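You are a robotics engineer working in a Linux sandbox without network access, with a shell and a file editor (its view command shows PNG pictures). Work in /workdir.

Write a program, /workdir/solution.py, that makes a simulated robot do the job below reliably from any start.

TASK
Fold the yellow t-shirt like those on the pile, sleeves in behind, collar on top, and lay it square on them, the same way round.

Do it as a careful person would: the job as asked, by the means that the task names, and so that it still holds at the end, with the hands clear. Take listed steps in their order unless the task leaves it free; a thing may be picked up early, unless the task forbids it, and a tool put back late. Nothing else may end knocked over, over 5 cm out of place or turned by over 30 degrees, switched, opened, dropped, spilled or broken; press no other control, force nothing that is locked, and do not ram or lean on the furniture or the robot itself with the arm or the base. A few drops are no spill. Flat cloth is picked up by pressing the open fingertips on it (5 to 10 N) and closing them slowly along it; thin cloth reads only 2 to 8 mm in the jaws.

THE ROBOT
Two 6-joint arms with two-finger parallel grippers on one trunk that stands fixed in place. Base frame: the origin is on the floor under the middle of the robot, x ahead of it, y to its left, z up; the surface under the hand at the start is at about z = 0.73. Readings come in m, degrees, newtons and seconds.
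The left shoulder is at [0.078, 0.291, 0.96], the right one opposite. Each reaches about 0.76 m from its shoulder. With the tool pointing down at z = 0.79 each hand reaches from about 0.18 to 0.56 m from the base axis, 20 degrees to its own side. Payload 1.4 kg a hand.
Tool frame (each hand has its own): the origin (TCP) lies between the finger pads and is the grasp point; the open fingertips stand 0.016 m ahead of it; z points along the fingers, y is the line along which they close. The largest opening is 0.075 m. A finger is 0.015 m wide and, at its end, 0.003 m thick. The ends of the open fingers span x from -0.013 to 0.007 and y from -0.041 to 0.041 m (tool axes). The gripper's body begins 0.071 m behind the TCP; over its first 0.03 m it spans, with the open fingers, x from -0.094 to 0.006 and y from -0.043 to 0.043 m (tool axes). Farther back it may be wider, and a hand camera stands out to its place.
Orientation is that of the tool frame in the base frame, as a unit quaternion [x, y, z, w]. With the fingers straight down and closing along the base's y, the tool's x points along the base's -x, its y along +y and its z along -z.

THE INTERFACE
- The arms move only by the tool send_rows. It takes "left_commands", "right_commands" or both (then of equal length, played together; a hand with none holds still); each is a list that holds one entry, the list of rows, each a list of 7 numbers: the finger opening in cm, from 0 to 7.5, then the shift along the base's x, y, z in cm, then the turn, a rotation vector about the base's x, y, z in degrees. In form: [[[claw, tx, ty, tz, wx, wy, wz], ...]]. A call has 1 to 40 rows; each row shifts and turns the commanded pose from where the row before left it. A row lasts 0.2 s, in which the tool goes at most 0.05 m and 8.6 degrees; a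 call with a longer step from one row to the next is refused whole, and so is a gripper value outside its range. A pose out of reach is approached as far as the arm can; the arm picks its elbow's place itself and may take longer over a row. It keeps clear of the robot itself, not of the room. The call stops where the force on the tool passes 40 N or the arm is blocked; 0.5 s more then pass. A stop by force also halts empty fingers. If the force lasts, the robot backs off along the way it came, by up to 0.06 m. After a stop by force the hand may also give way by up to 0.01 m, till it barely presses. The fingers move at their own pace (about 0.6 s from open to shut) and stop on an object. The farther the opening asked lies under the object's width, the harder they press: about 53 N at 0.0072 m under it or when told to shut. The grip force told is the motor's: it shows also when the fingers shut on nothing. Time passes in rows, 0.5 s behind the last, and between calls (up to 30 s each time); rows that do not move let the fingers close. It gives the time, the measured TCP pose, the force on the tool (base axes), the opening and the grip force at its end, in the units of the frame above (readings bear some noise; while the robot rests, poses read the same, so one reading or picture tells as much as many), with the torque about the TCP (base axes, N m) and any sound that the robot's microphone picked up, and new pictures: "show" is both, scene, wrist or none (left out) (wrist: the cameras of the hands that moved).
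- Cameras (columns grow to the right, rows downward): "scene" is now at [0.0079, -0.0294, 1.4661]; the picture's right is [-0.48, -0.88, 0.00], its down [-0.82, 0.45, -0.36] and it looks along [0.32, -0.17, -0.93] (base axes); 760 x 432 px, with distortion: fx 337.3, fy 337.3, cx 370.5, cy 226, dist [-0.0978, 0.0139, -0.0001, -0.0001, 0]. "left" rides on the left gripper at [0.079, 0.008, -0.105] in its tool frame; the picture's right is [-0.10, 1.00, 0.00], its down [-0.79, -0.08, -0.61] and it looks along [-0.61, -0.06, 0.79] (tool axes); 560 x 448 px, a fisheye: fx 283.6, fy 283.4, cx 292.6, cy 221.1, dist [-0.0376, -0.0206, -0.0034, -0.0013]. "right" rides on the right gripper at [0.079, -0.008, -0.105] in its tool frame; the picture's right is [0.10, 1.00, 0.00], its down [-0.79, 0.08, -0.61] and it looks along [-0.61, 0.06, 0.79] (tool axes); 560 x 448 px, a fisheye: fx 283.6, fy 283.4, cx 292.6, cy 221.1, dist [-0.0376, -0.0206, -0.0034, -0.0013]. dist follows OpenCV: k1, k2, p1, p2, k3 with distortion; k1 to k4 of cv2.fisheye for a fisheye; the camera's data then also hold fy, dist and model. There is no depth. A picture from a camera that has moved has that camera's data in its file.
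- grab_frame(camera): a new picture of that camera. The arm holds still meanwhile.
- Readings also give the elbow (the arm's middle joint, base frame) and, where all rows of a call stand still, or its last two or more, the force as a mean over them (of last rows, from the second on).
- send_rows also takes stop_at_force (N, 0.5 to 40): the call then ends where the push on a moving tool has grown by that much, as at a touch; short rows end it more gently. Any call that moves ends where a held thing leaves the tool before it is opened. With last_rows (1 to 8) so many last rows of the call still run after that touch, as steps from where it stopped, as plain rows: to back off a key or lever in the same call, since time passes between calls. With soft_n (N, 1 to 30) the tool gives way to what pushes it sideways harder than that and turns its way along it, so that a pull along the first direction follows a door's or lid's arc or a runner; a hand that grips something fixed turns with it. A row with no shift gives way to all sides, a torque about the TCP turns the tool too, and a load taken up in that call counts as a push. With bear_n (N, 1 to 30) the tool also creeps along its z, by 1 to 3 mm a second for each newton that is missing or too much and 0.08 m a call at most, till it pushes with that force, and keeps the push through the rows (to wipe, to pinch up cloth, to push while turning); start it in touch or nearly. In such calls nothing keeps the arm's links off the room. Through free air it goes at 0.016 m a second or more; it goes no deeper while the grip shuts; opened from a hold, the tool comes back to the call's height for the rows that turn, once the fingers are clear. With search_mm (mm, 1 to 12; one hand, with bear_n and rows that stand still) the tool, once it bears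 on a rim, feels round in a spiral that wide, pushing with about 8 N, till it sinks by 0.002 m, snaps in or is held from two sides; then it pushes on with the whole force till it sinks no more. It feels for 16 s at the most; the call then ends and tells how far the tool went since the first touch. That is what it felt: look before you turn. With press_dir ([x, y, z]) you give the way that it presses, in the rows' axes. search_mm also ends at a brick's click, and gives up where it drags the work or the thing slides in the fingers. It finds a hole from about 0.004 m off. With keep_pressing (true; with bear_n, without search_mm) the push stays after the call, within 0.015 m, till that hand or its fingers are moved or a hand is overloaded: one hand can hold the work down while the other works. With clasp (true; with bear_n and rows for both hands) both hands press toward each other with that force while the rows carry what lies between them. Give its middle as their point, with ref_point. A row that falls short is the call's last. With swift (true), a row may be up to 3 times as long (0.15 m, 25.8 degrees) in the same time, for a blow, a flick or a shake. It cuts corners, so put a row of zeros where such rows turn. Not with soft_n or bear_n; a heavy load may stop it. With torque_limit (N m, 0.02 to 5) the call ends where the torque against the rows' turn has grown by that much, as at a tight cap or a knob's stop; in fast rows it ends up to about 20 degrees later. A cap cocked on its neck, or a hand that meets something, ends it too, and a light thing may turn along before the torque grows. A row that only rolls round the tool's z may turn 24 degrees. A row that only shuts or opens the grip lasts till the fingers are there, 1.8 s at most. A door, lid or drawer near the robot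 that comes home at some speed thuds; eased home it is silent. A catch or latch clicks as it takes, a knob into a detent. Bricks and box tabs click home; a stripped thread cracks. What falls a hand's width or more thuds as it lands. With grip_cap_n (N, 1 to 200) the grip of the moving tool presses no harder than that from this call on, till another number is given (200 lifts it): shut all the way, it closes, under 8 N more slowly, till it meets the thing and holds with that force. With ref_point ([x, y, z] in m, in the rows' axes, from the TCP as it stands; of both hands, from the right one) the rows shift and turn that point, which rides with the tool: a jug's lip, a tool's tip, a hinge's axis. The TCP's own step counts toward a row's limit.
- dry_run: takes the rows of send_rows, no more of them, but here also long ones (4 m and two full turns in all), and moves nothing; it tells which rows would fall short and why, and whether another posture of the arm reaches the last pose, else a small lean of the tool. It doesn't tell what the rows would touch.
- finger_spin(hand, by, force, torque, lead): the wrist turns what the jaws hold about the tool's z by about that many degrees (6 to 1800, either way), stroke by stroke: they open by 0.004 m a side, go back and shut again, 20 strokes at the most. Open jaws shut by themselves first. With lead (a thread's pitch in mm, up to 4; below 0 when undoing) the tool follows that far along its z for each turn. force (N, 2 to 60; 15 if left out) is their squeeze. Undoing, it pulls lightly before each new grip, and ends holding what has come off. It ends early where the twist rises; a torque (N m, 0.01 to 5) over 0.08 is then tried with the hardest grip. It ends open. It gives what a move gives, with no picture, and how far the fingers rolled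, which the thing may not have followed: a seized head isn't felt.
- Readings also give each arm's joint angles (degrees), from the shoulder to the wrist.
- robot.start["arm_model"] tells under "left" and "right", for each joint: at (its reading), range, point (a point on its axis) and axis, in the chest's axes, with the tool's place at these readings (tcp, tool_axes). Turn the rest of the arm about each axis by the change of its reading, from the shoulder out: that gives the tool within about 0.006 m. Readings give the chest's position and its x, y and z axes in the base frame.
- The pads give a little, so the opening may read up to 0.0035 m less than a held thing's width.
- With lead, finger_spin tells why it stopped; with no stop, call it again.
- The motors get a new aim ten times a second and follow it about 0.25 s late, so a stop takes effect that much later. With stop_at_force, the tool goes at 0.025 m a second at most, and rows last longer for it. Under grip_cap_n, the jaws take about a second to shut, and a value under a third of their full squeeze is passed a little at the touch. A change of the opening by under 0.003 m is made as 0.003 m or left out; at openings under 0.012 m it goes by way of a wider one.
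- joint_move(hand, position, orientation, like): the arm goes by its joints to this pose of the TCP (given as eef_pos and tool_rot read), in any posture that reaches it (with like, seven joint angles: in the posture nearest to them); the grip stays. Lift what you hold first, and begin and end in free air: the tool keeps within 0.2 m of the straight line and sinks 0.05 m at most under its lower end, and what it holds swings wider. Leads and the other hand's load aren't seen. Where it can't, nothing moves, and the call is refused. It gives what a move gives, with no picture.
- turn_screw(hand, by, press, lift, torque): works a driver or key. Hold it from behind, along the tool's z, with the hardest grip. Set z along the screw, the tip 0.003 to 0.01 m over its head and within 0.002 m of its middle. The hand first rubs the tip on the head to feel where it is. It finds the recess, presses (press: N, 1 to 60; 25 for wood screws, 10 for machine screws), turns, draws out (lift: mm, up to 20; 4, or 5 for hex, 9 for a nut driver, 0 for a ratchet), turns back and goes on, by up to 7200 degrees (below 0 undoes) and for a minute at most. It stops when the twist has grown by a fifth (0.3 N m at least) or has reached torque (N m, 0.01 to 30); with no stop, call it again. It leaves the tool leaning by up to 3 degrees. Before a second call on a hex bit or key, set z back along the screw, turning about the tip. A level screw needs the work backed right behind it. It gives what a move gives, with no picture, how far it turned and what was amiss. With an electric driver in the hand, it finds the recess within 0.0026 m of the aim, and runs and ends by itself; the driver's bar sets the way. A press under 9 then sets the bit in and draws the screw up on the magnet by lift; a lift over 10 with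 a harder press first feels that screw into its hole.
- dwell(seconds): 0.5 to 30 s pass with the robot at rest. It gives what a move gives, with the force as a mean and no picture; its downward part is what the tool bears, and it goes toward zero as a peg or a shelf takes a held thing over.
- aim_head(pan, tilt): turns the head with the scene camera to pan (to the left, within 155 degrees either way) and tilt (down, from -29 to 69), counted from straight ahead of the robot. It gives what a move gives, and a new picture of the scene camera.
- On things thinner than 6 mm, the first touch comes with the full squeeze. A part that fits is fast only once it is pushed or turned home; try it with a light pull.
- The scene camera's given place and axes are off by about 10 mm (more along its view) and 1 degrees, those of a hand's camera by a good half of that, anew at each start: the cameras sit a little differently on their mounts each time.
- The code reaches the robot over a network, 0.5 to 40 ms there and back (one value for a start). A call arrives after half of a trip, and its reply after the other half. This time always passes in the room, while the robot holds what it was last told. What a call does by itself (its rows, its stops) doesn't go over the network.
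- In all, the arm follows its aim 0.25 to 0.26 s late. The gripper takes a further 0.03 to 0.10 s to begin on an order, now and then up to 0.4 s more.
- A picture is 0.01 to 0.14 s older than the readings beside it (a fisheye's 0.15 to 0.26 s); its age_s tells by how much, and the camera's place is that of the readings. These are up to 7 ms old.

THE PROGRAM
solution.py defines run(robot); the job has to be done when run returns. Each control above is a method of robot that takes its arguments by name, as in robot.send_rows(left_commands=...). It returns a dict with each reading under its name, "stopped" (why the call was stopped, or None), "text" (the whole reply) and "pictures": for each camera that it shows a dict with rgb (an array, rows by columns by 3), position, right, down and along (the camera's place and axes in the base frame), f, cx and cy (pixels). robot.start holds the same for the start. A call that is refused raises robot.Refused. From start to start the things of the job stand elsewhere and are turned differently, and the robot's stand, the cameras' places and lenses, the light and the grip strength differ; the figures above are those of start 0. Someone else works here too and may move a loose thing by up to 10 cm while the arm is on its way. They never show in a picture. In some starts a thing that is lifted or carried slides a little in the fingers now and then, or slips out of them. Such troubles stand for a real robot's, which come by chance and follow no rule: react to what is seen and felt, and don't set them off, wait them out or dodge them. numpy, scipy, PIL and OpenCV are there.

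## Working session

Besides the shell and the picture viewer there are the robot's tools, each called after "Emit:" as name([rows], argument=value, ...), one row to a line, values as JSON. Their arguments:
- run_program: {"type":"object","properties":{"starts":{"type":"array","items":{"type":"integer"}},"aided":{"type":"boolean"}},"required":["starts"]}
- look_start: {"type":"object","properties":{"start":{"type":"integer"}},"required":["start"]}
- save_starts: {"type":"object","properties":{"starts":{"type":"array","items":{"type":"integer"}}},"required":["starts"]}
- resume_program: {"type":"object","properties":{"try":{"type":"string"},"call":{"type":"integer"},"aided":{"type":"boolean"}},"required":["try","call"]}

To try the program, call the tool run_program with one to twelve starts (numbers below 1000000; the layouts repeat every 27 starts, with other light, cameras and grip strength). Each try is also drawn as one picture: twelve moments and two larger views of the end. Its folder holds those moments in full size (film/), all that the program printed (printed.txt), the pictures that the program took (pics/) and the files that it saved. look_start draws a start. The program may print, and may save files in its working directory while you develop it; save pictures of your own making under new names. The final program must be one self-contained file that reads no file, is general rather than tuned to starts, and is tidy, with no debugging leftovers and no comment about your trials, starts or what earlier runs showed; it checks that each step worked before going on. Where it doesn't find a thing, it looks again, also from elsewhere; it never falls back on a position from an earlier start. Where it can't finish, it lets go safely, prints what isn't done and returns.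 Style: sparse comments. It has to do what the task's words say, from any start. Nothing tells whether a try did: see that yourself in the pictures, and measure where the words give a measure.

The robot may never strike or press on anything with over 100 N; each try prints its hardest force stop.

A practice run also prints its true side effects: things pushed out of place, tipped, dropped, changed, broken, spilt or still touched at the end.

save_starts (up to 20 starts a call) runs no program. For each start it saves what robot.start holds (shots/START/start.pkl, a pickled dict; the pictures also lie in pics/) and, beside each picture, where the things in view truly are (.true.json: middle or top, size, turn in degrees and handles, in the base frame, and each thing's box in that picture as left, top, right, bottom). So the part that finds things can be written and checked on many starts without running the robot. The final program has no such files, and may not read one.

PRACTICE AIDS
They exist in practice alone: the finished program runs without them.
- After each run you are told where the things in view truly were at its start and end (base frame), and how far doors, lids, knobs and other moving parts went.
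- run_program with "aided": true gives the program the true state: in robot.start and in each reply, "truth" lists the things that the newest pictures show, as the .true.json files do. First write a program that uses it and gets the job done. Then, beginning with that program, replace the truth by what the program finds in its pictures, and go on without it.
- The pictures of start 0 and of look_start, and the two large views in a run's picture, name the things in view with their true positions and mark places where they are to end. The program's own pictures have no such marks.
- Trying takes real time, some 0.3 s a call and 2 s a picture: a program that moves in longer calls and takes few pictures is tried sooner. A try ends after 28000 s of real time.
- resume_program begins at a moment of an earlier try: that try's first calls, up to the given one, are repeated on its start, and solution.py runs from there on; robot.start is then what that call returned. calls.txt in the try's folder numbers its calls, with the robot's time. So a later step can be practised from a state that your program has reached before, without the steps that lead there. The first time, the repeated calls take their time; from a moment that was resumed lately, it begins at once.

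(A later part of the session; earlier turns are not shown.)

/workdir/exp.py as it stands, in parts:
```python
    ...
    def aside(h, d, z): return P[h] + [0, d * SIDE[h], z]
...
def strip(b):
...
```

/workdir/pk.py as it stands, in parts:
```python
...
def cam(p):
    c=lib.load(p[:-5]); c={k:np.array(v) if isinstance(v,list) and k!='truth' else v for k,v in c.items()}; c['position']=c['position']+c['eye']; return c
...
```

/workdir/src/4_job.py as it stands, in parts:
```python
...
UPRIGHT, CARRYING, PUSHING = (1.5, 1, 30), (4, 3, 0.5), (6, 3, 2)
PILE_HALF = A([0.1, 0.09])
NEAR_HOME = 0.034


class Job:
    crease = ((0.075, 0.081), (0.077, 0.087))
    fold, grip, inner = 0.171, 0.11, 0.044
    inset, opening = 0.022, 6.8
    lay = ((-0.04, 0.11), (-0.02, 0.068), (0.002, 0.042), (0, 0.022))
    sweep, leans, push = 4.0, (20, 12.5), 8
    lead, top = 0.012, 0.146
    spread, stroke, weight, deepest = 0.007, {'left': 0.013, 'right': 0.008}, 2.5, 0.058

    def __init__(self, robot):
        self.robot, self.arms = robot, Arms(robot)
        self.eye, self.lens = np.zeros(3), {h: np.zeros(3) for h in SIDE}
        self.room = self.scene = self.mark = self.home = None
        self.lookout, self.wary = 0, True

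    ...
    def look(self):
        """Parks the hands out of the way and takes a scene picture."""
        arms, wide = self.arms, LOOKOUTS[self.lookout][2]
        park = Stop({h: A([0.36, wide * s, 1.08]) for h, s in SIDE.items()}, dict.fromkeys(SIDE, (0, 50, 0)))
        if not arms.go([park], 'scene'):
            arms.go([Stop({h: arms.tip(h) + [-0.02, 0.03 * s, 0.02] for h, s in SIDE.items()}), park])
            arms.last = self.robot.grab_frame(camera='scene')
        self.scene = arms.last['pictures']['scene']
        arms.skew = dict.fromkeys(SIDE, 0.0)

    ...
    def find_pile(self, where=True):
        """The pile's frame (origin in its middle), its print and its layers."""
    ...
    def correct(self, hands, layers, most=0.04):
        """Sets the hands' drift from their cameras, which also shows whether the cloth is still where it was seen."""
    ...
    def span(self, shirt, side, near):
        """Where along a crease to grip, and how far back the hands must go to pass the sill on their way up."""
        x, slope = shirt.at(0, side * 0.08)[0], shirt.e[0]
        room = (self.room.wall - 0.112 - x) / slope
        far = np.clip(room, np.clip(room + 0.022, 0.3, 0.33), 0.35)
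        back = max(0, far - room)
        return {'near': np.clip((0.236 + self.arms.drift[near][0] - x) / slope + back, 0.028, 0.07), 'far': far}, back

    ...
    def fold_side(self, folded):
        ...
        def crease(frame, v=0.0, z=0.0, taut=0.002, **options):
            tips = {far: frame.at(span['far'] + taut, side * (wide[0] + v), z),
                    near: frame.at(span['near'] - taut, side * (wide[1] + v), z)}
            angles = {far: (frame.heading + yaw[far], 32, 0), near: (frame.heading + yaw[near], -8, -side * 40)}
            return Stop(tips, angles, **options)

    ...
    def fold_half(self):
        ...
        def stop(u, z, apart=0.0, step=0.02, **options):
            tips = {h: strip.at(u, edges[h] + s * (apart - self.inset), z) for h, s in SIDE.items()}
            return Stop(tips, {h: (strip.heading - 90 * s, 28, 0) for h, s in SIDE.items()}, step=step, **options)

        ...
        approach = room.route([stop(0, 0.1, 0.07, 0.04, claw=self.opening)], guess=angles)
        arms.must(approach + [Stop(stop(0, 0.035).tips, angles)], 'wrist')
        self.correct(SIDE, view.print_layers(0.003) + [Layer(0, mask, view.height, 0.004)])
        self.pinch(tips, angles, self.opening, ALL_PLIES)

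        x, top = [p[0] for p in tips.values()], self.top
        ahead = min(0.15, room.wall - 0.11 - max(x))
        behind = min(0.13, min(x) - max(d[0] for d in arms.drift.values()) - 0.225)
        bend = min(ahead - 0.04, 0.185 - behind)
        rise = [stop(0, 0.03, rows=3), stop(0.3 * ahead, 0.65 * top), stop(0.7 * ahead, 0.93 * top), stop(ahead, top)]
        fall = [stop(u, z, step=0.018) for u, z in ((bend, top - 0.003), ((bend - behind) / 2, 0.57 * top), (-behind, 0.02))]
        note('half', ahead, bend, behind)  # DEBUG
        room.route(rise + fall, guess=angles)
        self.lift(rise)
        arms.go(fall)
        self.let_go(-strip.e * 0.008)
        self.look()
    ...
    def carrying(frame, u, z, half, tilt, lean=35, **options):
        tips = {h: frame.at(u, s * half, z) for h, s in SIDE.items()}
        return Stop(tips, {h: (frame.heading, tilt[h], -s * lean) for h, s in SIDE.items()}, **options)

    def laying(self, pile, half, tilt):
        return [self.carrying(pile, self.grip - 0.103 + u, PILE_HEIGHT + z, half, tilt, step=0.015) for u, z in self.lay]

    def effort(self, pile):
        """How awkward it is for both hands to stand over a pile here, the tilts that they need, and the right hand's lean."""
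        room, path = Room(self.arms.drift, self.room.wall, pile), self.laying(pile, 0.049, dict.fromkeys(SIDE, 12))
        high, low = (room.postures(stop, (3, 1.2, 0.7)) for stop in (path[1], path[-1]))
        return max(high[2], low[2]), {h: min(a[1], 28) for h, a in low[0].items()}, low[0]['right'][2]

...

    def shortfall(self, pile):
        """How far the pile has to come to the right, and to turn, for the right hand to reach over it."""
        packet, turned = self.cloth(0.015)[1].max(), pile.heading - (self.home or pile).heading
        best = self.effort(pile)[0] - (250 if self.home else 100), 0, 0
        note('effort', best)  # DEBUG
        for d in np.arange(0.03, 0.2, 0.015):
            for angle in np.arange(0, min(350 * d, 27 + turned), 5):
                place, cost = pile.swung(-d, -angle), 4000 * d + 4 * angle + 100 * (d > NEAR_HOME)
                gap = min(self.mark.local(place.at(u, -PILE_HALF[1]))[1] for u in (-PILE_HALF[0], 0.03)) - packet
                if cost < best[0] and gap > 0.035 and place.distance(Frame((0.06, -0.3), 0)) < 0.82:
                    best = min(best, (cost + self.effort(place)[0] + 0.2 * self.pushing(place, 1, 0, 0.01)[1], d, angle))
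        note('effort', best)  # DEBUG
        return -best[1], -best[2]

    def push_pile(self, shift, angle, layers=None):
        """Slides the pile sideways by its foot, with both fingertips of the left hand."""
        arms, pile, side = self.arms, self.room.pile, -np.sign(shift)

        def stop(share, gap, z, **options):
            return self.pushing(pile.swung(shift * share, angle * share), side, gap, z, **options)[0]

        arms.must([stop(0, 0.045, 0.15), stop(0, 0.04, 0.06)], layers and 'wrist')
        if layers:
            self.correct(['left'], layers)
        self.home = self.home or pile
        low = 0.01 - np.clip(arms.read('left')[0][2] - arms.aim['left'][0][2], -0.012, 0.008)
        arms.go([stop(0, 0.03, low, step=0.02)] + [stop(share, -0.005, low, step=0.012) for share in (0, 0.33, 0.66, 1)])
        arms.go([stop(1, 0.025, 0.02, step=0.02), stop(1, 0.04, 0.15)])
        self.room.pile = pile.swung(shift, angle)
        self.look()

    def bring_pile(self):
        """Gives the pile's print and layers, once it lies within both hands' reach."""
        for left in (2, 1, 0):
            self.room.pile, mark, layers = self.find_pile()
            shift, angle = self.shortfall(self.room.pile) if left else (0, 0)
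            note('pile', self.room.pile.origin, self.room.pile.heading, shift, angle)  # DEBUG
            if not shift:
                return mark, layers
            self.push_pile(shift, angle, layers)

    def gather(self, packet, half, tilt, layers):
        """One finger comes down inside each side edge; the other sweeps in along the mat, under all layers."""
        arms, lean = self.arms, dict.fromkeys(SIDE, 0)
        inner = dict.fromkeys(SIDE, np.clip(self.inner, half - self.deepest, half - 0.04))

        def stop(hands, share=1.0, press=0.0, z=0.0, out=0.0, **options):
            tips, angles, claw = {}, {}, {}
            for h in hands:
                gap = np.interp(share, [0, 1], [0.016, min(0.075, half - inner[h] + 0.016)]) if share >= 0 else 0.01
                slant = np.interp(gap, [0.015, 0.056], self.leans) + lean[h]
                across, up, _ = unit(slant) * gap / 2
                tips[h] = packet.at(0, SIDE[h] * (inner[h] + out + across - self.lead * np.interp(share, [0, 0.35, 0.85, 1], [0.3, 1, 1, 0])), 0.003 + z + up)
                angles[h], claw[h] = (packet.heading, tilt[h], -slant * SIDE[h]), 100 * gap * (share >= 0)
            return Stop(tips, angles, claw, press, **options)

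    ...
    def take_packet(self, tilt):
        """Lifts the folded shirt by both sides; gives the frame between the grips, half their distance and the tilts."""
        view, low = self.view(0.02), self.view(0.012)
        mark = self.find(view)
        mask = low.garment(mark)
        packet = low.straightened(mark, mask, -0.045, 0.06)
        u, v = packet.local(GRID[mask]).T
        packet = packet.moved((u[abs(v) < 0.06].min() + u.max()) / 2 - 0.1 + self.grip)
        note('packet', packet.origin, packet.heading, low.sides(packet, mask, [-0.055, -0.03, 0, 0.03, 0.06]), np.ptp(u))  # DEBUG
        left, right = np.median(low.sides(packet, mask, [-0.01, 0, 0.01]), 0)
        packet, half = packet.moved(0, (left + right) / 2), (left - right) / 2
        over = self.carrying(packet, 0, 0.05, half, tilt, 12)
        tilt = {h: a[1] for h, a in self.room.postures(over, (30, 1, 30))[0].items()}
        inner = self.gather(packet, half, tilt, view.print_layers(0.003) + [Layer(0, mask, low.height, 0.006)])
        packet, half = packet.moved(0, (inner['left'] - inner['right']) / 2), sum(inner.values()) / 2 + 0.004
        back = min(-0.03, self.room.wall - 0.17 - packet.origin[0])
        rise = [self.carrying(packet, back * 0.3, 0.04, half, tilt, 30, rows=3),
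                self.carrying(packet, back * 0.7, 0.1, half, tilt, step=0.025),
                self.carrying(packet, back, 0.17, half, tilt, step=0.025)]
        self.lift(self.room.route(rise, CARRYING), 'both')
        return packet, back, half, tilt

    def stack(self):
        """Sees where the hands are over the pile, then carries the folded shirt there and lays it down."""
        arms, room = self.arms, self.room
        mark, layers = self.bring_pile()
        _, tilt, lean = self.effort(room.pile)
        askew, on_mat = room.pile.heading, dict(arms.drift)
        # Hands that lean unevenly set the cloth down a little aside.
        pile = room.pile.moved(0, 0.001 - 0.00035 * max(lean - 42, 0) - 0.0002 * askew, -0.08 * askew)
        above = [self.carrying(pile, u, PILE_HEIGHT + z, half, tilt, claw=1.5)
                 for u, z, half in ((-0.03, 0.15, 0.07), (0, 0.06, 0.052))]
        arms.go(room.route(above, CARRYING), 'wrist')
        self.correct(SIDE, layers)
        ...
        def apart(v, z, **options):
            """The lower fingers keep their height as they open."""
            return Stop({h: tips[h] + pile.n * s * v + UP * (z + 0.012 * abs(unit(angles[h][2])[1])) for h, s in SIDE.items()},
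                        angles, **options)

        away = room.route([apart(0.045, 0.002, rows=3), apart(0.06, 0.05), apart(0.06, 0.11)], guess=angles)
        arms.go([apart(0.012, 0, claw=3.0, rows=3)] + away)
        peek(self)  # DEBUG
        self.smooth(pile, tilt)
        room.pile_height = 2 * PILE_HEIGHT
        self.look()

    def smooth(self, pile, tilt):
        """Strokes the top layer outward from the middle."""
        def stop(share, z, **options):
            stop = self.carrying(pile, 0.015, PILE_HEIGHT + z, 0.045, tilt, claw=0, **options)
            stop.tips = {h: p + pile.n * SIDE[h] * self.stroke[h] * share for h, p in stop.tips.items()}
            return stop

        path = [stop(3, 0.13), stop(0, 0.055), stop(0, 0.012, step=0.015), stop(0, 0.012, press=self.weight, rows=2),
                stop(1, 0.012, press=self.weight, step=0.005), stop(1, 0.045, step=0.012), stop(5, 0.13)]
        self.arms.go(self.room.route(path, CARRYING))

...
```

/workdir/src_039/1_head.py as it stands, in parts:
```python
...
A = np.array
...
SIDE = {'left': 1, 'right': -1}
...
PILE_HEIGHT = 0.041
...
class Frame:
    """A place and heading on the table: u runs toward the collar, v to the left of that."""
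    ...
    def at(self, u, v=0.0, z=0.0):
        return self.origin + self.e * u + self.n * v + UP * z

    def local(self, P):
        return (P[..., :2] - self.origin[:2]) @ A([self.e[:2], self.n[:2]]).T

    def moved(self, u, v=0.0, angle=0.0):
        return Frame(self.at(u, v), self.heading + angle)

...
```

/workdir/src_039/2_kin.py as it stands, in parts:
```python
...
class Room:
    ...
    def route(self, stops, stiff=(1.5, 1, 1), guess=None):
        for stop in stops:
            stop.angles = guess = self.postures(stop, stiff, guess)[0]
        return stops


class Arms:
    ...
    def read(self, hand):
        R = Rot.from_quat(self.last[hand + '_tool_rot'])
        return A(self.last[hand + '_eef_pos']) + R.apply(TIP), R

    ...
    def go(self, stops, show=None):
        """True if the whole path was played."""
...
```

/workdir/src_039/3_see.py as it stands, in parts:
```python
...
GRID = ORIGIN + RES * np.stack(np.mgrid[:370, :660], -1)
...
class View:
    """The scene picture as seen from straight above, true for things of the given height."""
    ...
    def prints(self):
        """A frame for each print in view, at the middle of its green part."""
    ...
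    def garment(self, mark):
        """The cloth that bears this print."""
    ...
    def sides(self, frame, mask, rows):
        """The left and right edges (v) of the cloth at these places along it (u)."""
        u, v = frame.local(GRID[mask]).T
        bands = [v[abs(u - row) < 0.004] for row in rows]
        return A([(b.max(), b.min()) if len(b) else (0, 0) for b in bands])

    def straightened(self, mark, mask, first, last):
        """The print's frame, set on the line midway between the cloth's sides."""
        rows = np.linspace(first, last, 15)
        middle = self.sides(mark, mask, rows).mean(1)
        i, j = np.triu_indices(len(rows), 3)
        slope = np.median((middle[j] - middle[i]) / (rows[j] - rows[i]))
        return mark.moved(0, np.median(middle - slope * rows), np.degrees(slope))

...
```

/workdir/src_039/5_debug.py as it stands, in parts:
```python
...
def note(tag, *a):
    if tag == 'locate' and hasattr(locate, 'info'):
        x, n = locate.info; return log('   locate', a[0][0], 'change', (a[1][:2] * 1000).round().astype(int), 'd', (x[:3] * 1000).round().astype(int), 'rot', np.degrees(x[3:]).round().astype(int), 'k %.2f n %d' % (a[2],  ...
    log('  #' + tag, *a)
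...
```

View /workdir/v/a.png

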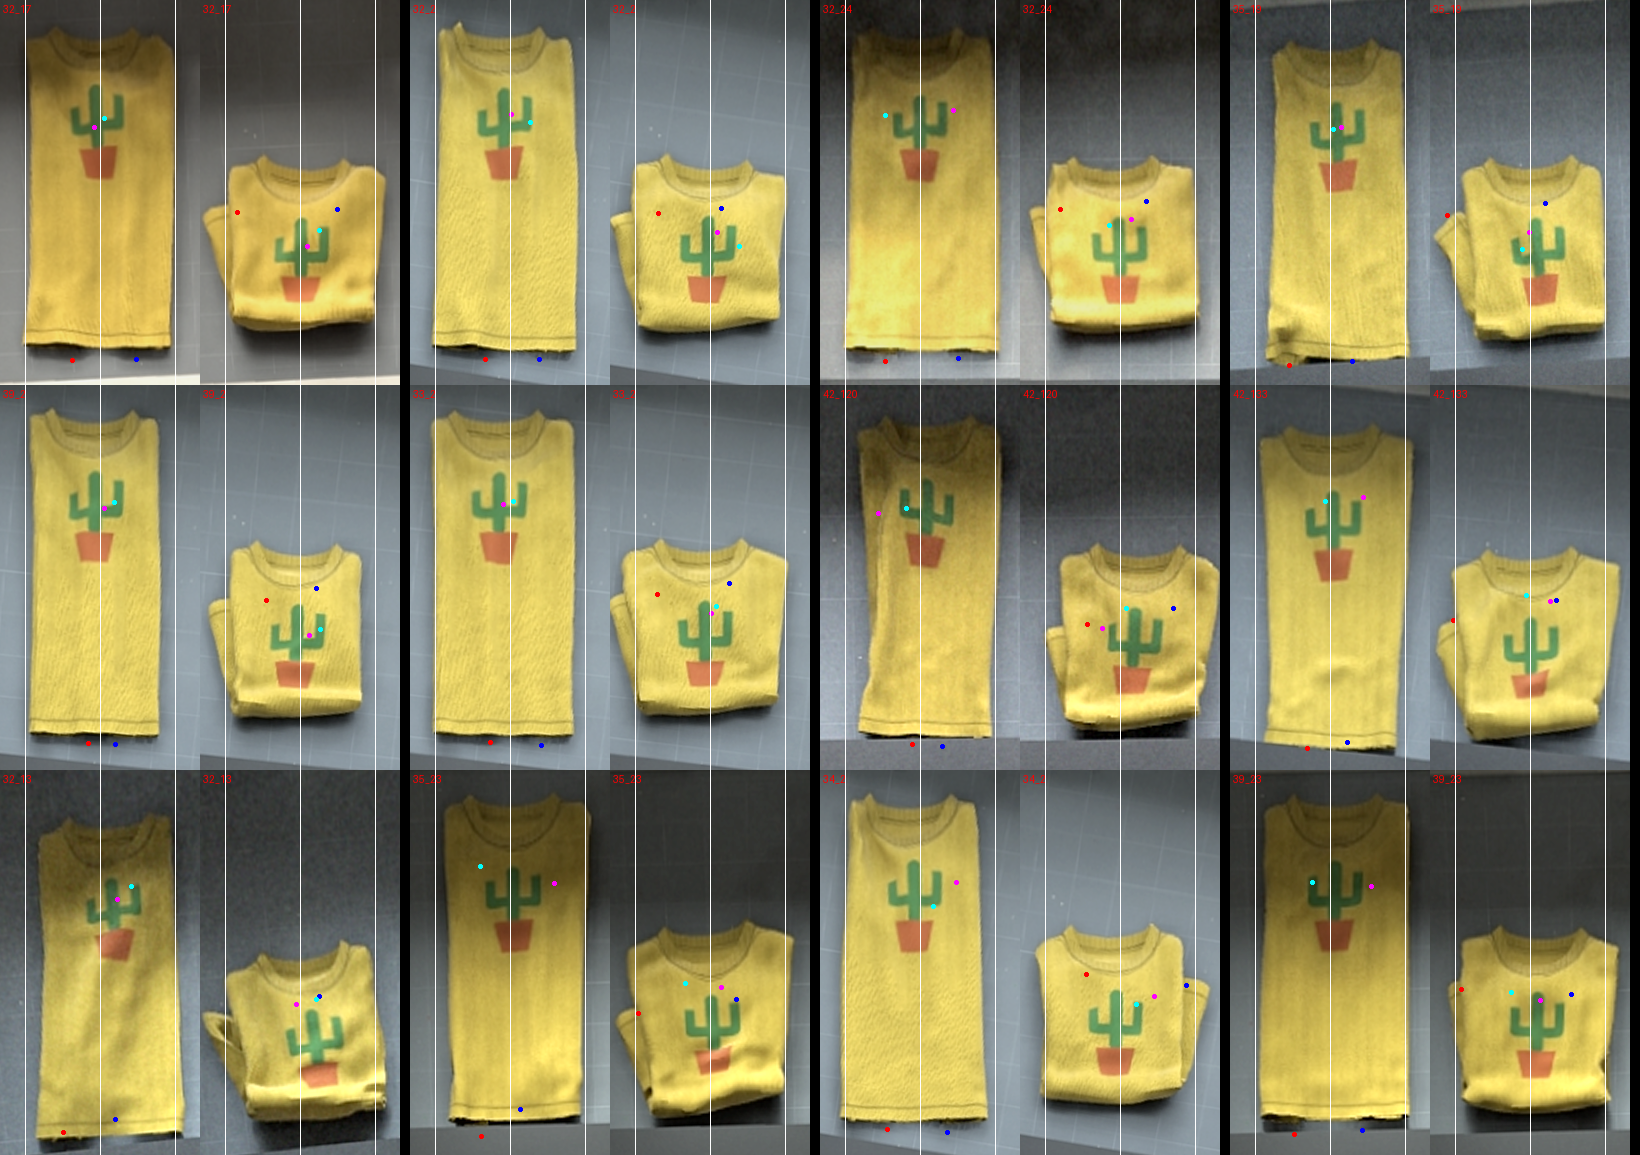

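```bash
cd /workdir && cp -r src src_042 && cat rs_work.py && python3 - <<'E'
p='src/4_job.py'; t=open(p).read()
def rep(a,b):
    global t
    assert t.count(a)==1,(t.count(a),a); t=t.replace(a,b)
rep("crease = ((0.075, 0.081), (0.077, 0.087))","crease = ((0.075, 0.0785), (0.077, 0.083))")
rep("fold, grip, inner = 0.171, 0.11, 0.044","fold, grip, inner = 0.182, 0.11, 0.044")
rep("lead, top = 0.012, 0.146","lead, top, cover, twist = 0.012, 0.15, 0.7, 0.0012")
rep("near: frame.at(span['near'] - taut, side * (wide[1] + v), z)}","near: frame.at(span['near'] - taut, side * (wide[1] + v) - 0.0025, z)}")
rep("tips = {h: strip.at(u, edges[h] + s * (apart - self.inset), z) for h, s in SIDE.items()}","tips = {h: strip.at(u + s * self.twist, edges[h] + s * (apart - self.inset), z) for h, s in SIDE.items()}")
rep("bend = min(ahead - 0.04, 0.185 - behind)","bend = min(ahead - 0.04, self.fold + 0.014 - behind)")
t=t.replace("self.grip - 0.103","self.grip - 0.107")
rep("best = self.effort(pile)[0] - (250 if self.home else 100), 0, 0","best = self.effort(pile)[0] - (250 if self.home else 150), 0, 0")
rep("4000 * d + 4 * angle + 100 * (d > NEAR_HOME)","2400 * d + 4 * angle + 200 * (d > NEAR_HOME)")
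rep("""        low = 0.01 - np.clip(arms.read('left')[0][2] - arms.aim['left'][0][2], -0.012, 0.008)
        arms.go([stop(0, 0.03, low, step=0.02)] + [stop(share, -0.005, low, step=0.012) for share in (0, 0.33, 0.66, 1)])
        arms.go([stop(1, 0.025, 0.02, step=0.02), stop(1, 0.04, 0.15)])
""","""        low = 0.011 - np.clip(arms.read('left')[0][2] - arms.aim['left'][0][2], -0.012, 0.006)
        for z in (low, low + 0.007):
            path = [stop(0, 0.03, z, step=0.02)] + [stop(share, -0.005, z, step=0.012) for share in (0, 0.33, 0.66, 1)]
            if arms.go(path + [stop(1, 0.025, 0.02, step=0.02), stop(1, 0.04, 0.15)]):
                break
            arms.go([stop(0, 0.04, 0.06)])
""")
i=t.index("    def bring_pile(self):"); j=t.index("    def gather(")
t=t[:i]+'''    def bring_pile(self):
        """Brings the pile within both hands' reach and sets their drift there; gives its print."""
        arms, room = self.arms, self.room
        arms.drift['right'] = arms.drift['right'] + STRETCHED
        for left in (3, 2, 1, 0):
            room.pile, mark, layers = self.find_pile()
            push = self.shortfall(room.pile) if left else None
            note('pile', room.pile.origin, room.pile.heading, push)  # DEBUG
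            if not push:
                tilt = self.effort(room.pile)[1]
                high, low = ([self.carrying(room.pile, u, PILE_HEIGHT + z, half, tilt, claw=1.5)]
                             for u, z, half in ((-0.03, 0.15, 0.07), (0, 0.06, 0.052)))
                arms.go(room.route(high + low, CARRYING), 'wrist')
                self.correct(SIDE, layers)
                arms.skew = dict.fromkeys(SIDE, 0.0)
                arms.go(room.route(high, CARRYING))
                push = self.shortfall(room.pile, 100) if left else None
                if not push:
                    return mark
                note('pile again', push)  # DEBUG
                self.look()
            self.push_pile(*push, layers)

'''+t[j:]
rep("def shortfall(self, pile):","def shortfall(self, pile, bother=0):")
rep("- (250 if self.home else 150), 0, 0","- bother - (250 if self.home else 150), 0, 0")
rep("        return -best[1], -best[2]\n","        return (-best[1], -best[2]) if best[1] else None\n")
i=t.index("        mark, layers = self.bring_pile()"); j=t.index("        self.scene = arms.last['pictures']['scene']\n        now =")
t=t[:i]+'''        on_mat = dict(arms.drift)
        try:
            mark = self.bring_pile()
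            on_pile, (_, tilt, lean) = dict(arms.drift), self.effort(room.pile)
        finally:
            arms.drift.update(on_mat)
        # Hands that lean unevenly set the cloth down a little aside.
        pile = room.pile.moved(0, -0.00035 * max(lean - 42, 0) - 0.00015 * room.pile.heading, -0.06 * room.pile.heading)

        packet, back, half, tilt, peep = self.take_packet(tilt)
'''+t[j:]
rep("""        left, right = np.median(low.sides(packet, mask, [-0.01, 0, 0.01]), 0)
""","""        edges = low.sides(packet, mask, np.arange(-0.01, 0.08, 0.005)) * [1, -1]
        steps = np.max([edges[i] - edges[i + 1:i + 5].min(0) for i in range(len(edges) - 4)], 0)
        peep = np.diff(np.where(steps > 0.009, steps, 0)[::-1])[0]
        note('peep', steps, peep)  # DEBUG
        left, right = np.median(edges[:5], 0) * [1, -1]
""")
rep("return packet, back, half, tilt\n","return packet, back, half, tilt, peep\n")
rep("self.smooth(pile, tilt)","self.smooth(pile, tilt, np.clip(self.cover * peep, -0.018, 0.018))")
rep("def smooth(self, pile, tilt):","def smooth(self, pile, tilt, shift):")
rep("pile.n * SIDE[h] * self.stroke[h] * share for h, p","pile.n * (SIDE[h] * self.stroke[h] * share + shift * (min(share, 1) - 0.5)) for h, p")
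rep("NEAR_HOME = 0.034\n","NEAR_HOME = 0.034\nSTRETCHED = A([-0.008, -0.005, 0])  # the right arm falls short when it reaches across\n")
open(p,'w').write(t)
E
python3 b.py; rm -f log.txt; python3 fake.py 14 3 | tail -12; python3 fake.py 17 3 | tail -32 | cut -c1-200
```

```text
def hem(j,tag):
    T=[t for t in j.arms.last.get('truth') or [] if t['name']=='yellow t-shirt']
    if T:
        t=T[0]; m='%s hem %s neck %s top %.3f open %.2f'%(tag,(A(t['own_corners'][:2])*1000).astype(int).tolist(),(A(t['neck'])*1000).astype(int).tolist(),t['top_z'],t['lies_open']); print(m); log('  #'+m)
def _work(s):
    s.__dict__.update(VAR); log('var',str(VAR)); print(VAR)
    s.eye=A(STATE['eye']); s.lens={h:A(v) for h,v in STATE['lens'].items()}; s.arms.drift.update({h:A(v) for h,v in STATE['drift'].items()})
    s.room=Room(s.arms.drift,STATE['wall'],Frame(*STATE['pile'])); s.mark=Frame(STATE['mark'],0); s.scene=s.robot.start['pictures']['scene']
    hem(s,'start')
    if 'square' in MODE:
        s.square_up(); hem(s,'squared')
    if 'lift' in MODE:
        s.take_packet(s.effort(s.room.pile)[1]); hem(s,'lifted')
    if 'stack' in MODE:
        s.attempt(s.stack); hem(s,"stacked")
Job.work=_work
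  #strip [0.407,0.01,0.73] -0.525 [[0.081,-0.083],[0.088,-0.086],[0.092,-0.092],[0.093,-0.095],[0.094,-0.09]]
  #half 0.118 0.066 0.130
  #length 0.215
  #effort (np.float64(-93.05374640256403), 0, 0)
  #effort (np.float64(-93.05374640256403), 0, 0)
  #pile [0.369,0.35,0.73] 4.529 None
  #effort (np.float64(-193.05374640256403), 0, 0)
  #effort (np.float64(-193.05374640256403), 0, 0)
  #packet [0.324,0.01,0.73] 1.055 [[0.093,-0.093],[0.091,-0.093],[0.096,-0.096],[0.098,-0.098],[0.101,-0.097]] 0.217
  #peep [0.012,0.002] 0.012
  #pile print 0.000 0.000
  #top [-0.044,-0.014] 2.870Traceback (most recent call last):
  File "/workdir/fake.py", line 32, in <module>
    t=time.time(); S.run(Fake(int(n))); L=open('log.txt').read().split('\n')
                   ~~~~~^^^^^^^^^^^^^^
  File "/workdir/solution.py", line 1101, in run
    part()
    ~~~~^^
  File "/workdir/solution.py", line 1082, in work
    self.look()
    ~~~~~~~~~^^
  File "/workdir/solution.py", line 562, in look
    if not arms.go([park], 'scene'):
           ~~~~~~~^^^^^^^^^^^^^^^^^
  File "/workdir/solution.py", line 1134, in _logged
    ok = _go(s, stops, show); L = s.last
  File "/workdir/solution.py", line 278, in go
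    self.last = self.robot.send_rows(**{h + '_commands': [r[i:i + 40]] for h, r in rows.items()}, **extra)
                ~~~~~~~~~~~~~~~~~~~~^^^^^^^^^^^^^^^^^^^^^^^^^^^^^^^^^^^^^^^^^^^^^^^^^^^^^^^^^^^^^^^^^^^^^^
  File "/workdir/fake.py", line 26, in send_rows
    st['pictures']={'scene':cam(s.n,['start_scene','op1_park_scene','op2_park_scene','op3_park_scene'][min(s.k,3)])}; s.k+=1
                            ~~~^^^^^^^^^^^^^^^^^^^^^^^^^^^^^^^^^^^^^^^^^^^^^^^^^^^^^^^^^^^^^^^^^^^^^^^^^^^^^^^^^^^^
  File "/workdir/fake.py", line 5, in cam
    c=lib.load(sorted(glob.glob(f'/workdir/runs/022_start{n}/p*{pat}.png'))[0][:-4])
               ~~~~~~~~~~~~~~~~~~~~~~~~~~~~~~~~~~~~~~~~~~~~~~~~~~~~~~~~~~~~^^^
IndexError: list index out of range
```

```bash
cd /workdir && python3 - <<'E'
p='src/4_job.py'; t=open(p).read()
def rep(a,b):
    global t
    assert t.count(a)==1,(t.count(a),a); t=t.replace(a,b)
i=t.index("        edges = low.sides(packet, mask, np.arange(-0.01"); j=t.index("        packet, half = packet.moved(0, (left + right) / 2)")
t=t[:i]+'''        edges = low.sides(packet, mask, np.arange(-0.01, np.ptp(u) / 2 - 0.044, 0.005)) * [1, -1]
        steps = (np.maximum.accumulate(edges) - edges).max(0)
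        peep = np.where(steps > 0.009, steps, 0) @ [1, -1]
        note('peep', steps, peep)  # DEBUG
        left, right = np.median(edges[:5], 0) * [1, -1]
'''+t[j:]
open(p,'w').write(t)
E
python3 b.py; cat > pk2.py <<'E'
import sys,glob,numpy as np,solution as S
from pk import cam
for run in sys.argv[1].split(','):
  o=[]
  for d in sorted(glob.glob(f'runs/{run}_start*')):
    c=cam(sorted(glob.glob(d+'/p*look_fold_half_scene.json'))[-1]); t=[t for t in c['truth'] if t['name']=='yellow t-shirt'][0]
    view,low=S.View(c,0.02),S.View(c,0.012); mark=min(view.prints(),key=S.Frame(t['centre'],0).distance); mask=low.garment(mark)
    packet=low.straightened(mark,mask,-0.045,0.06); u,v=packet.local(S.GRID[mask]).T; packet=packet.moved((u[abs(v)<0.06].min()+u.max())/2+0.01)
    edges=low.sides(packet,mask,np.arange(-0.01,np.ptp(u)/2-0.044,0.005))*[1,-1]; st=(np.maximum.accumulate(edges)-edges).max(0)*1000
    o.append('%s:%d,%d'%(d.split('start')[1],*st))
  print(run,' '.join(o))
E
python3 pk2.py 032,033,034,035,039,042; python3 rs.py 042 133 "dict()" stack
```

```text
032 0:1,1 1:4,1 13:35,0 15:0,12 17:30,0 19:8,0 2:27,0 22:1,0 24:24,0 26:15,25 6:0,0 9:0,0
033 0:14,0 1:0,3 13:1,4 15:0,5 17:12,4 19:0,0 2:19,1 22:0,2 24:0,18 26:1,0 6:0,8 9:16,0
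034 10:0,0 11:3,1 13:0,3 14:1,0 2:0,35 21:1,2 25:10,0 3:0,0 4:0,0 5:1,0 7:7,0 8:0,4
035 0:1,0 12:13,1 13:5,0 16:2,0 18:0,1 19:39,0 2:1,4 20:3,0 23:16,1 4:0,0 7:1,4 9:2,0
039 0:2,1 12:0,0 13:0,0 16:0,11 18:9,0 19:2,0 2:24,3 20:1,1 23:14,0 4:0,0 7:10,1 9:1,0
042 108:4,0 109:0,2 110:5,0 115:0,0 120:7,3 121:0,0 122:0,0 125:10,0 127:0,1 132:0,0 133:16,1 134:1,0
042_start133 call 34
```

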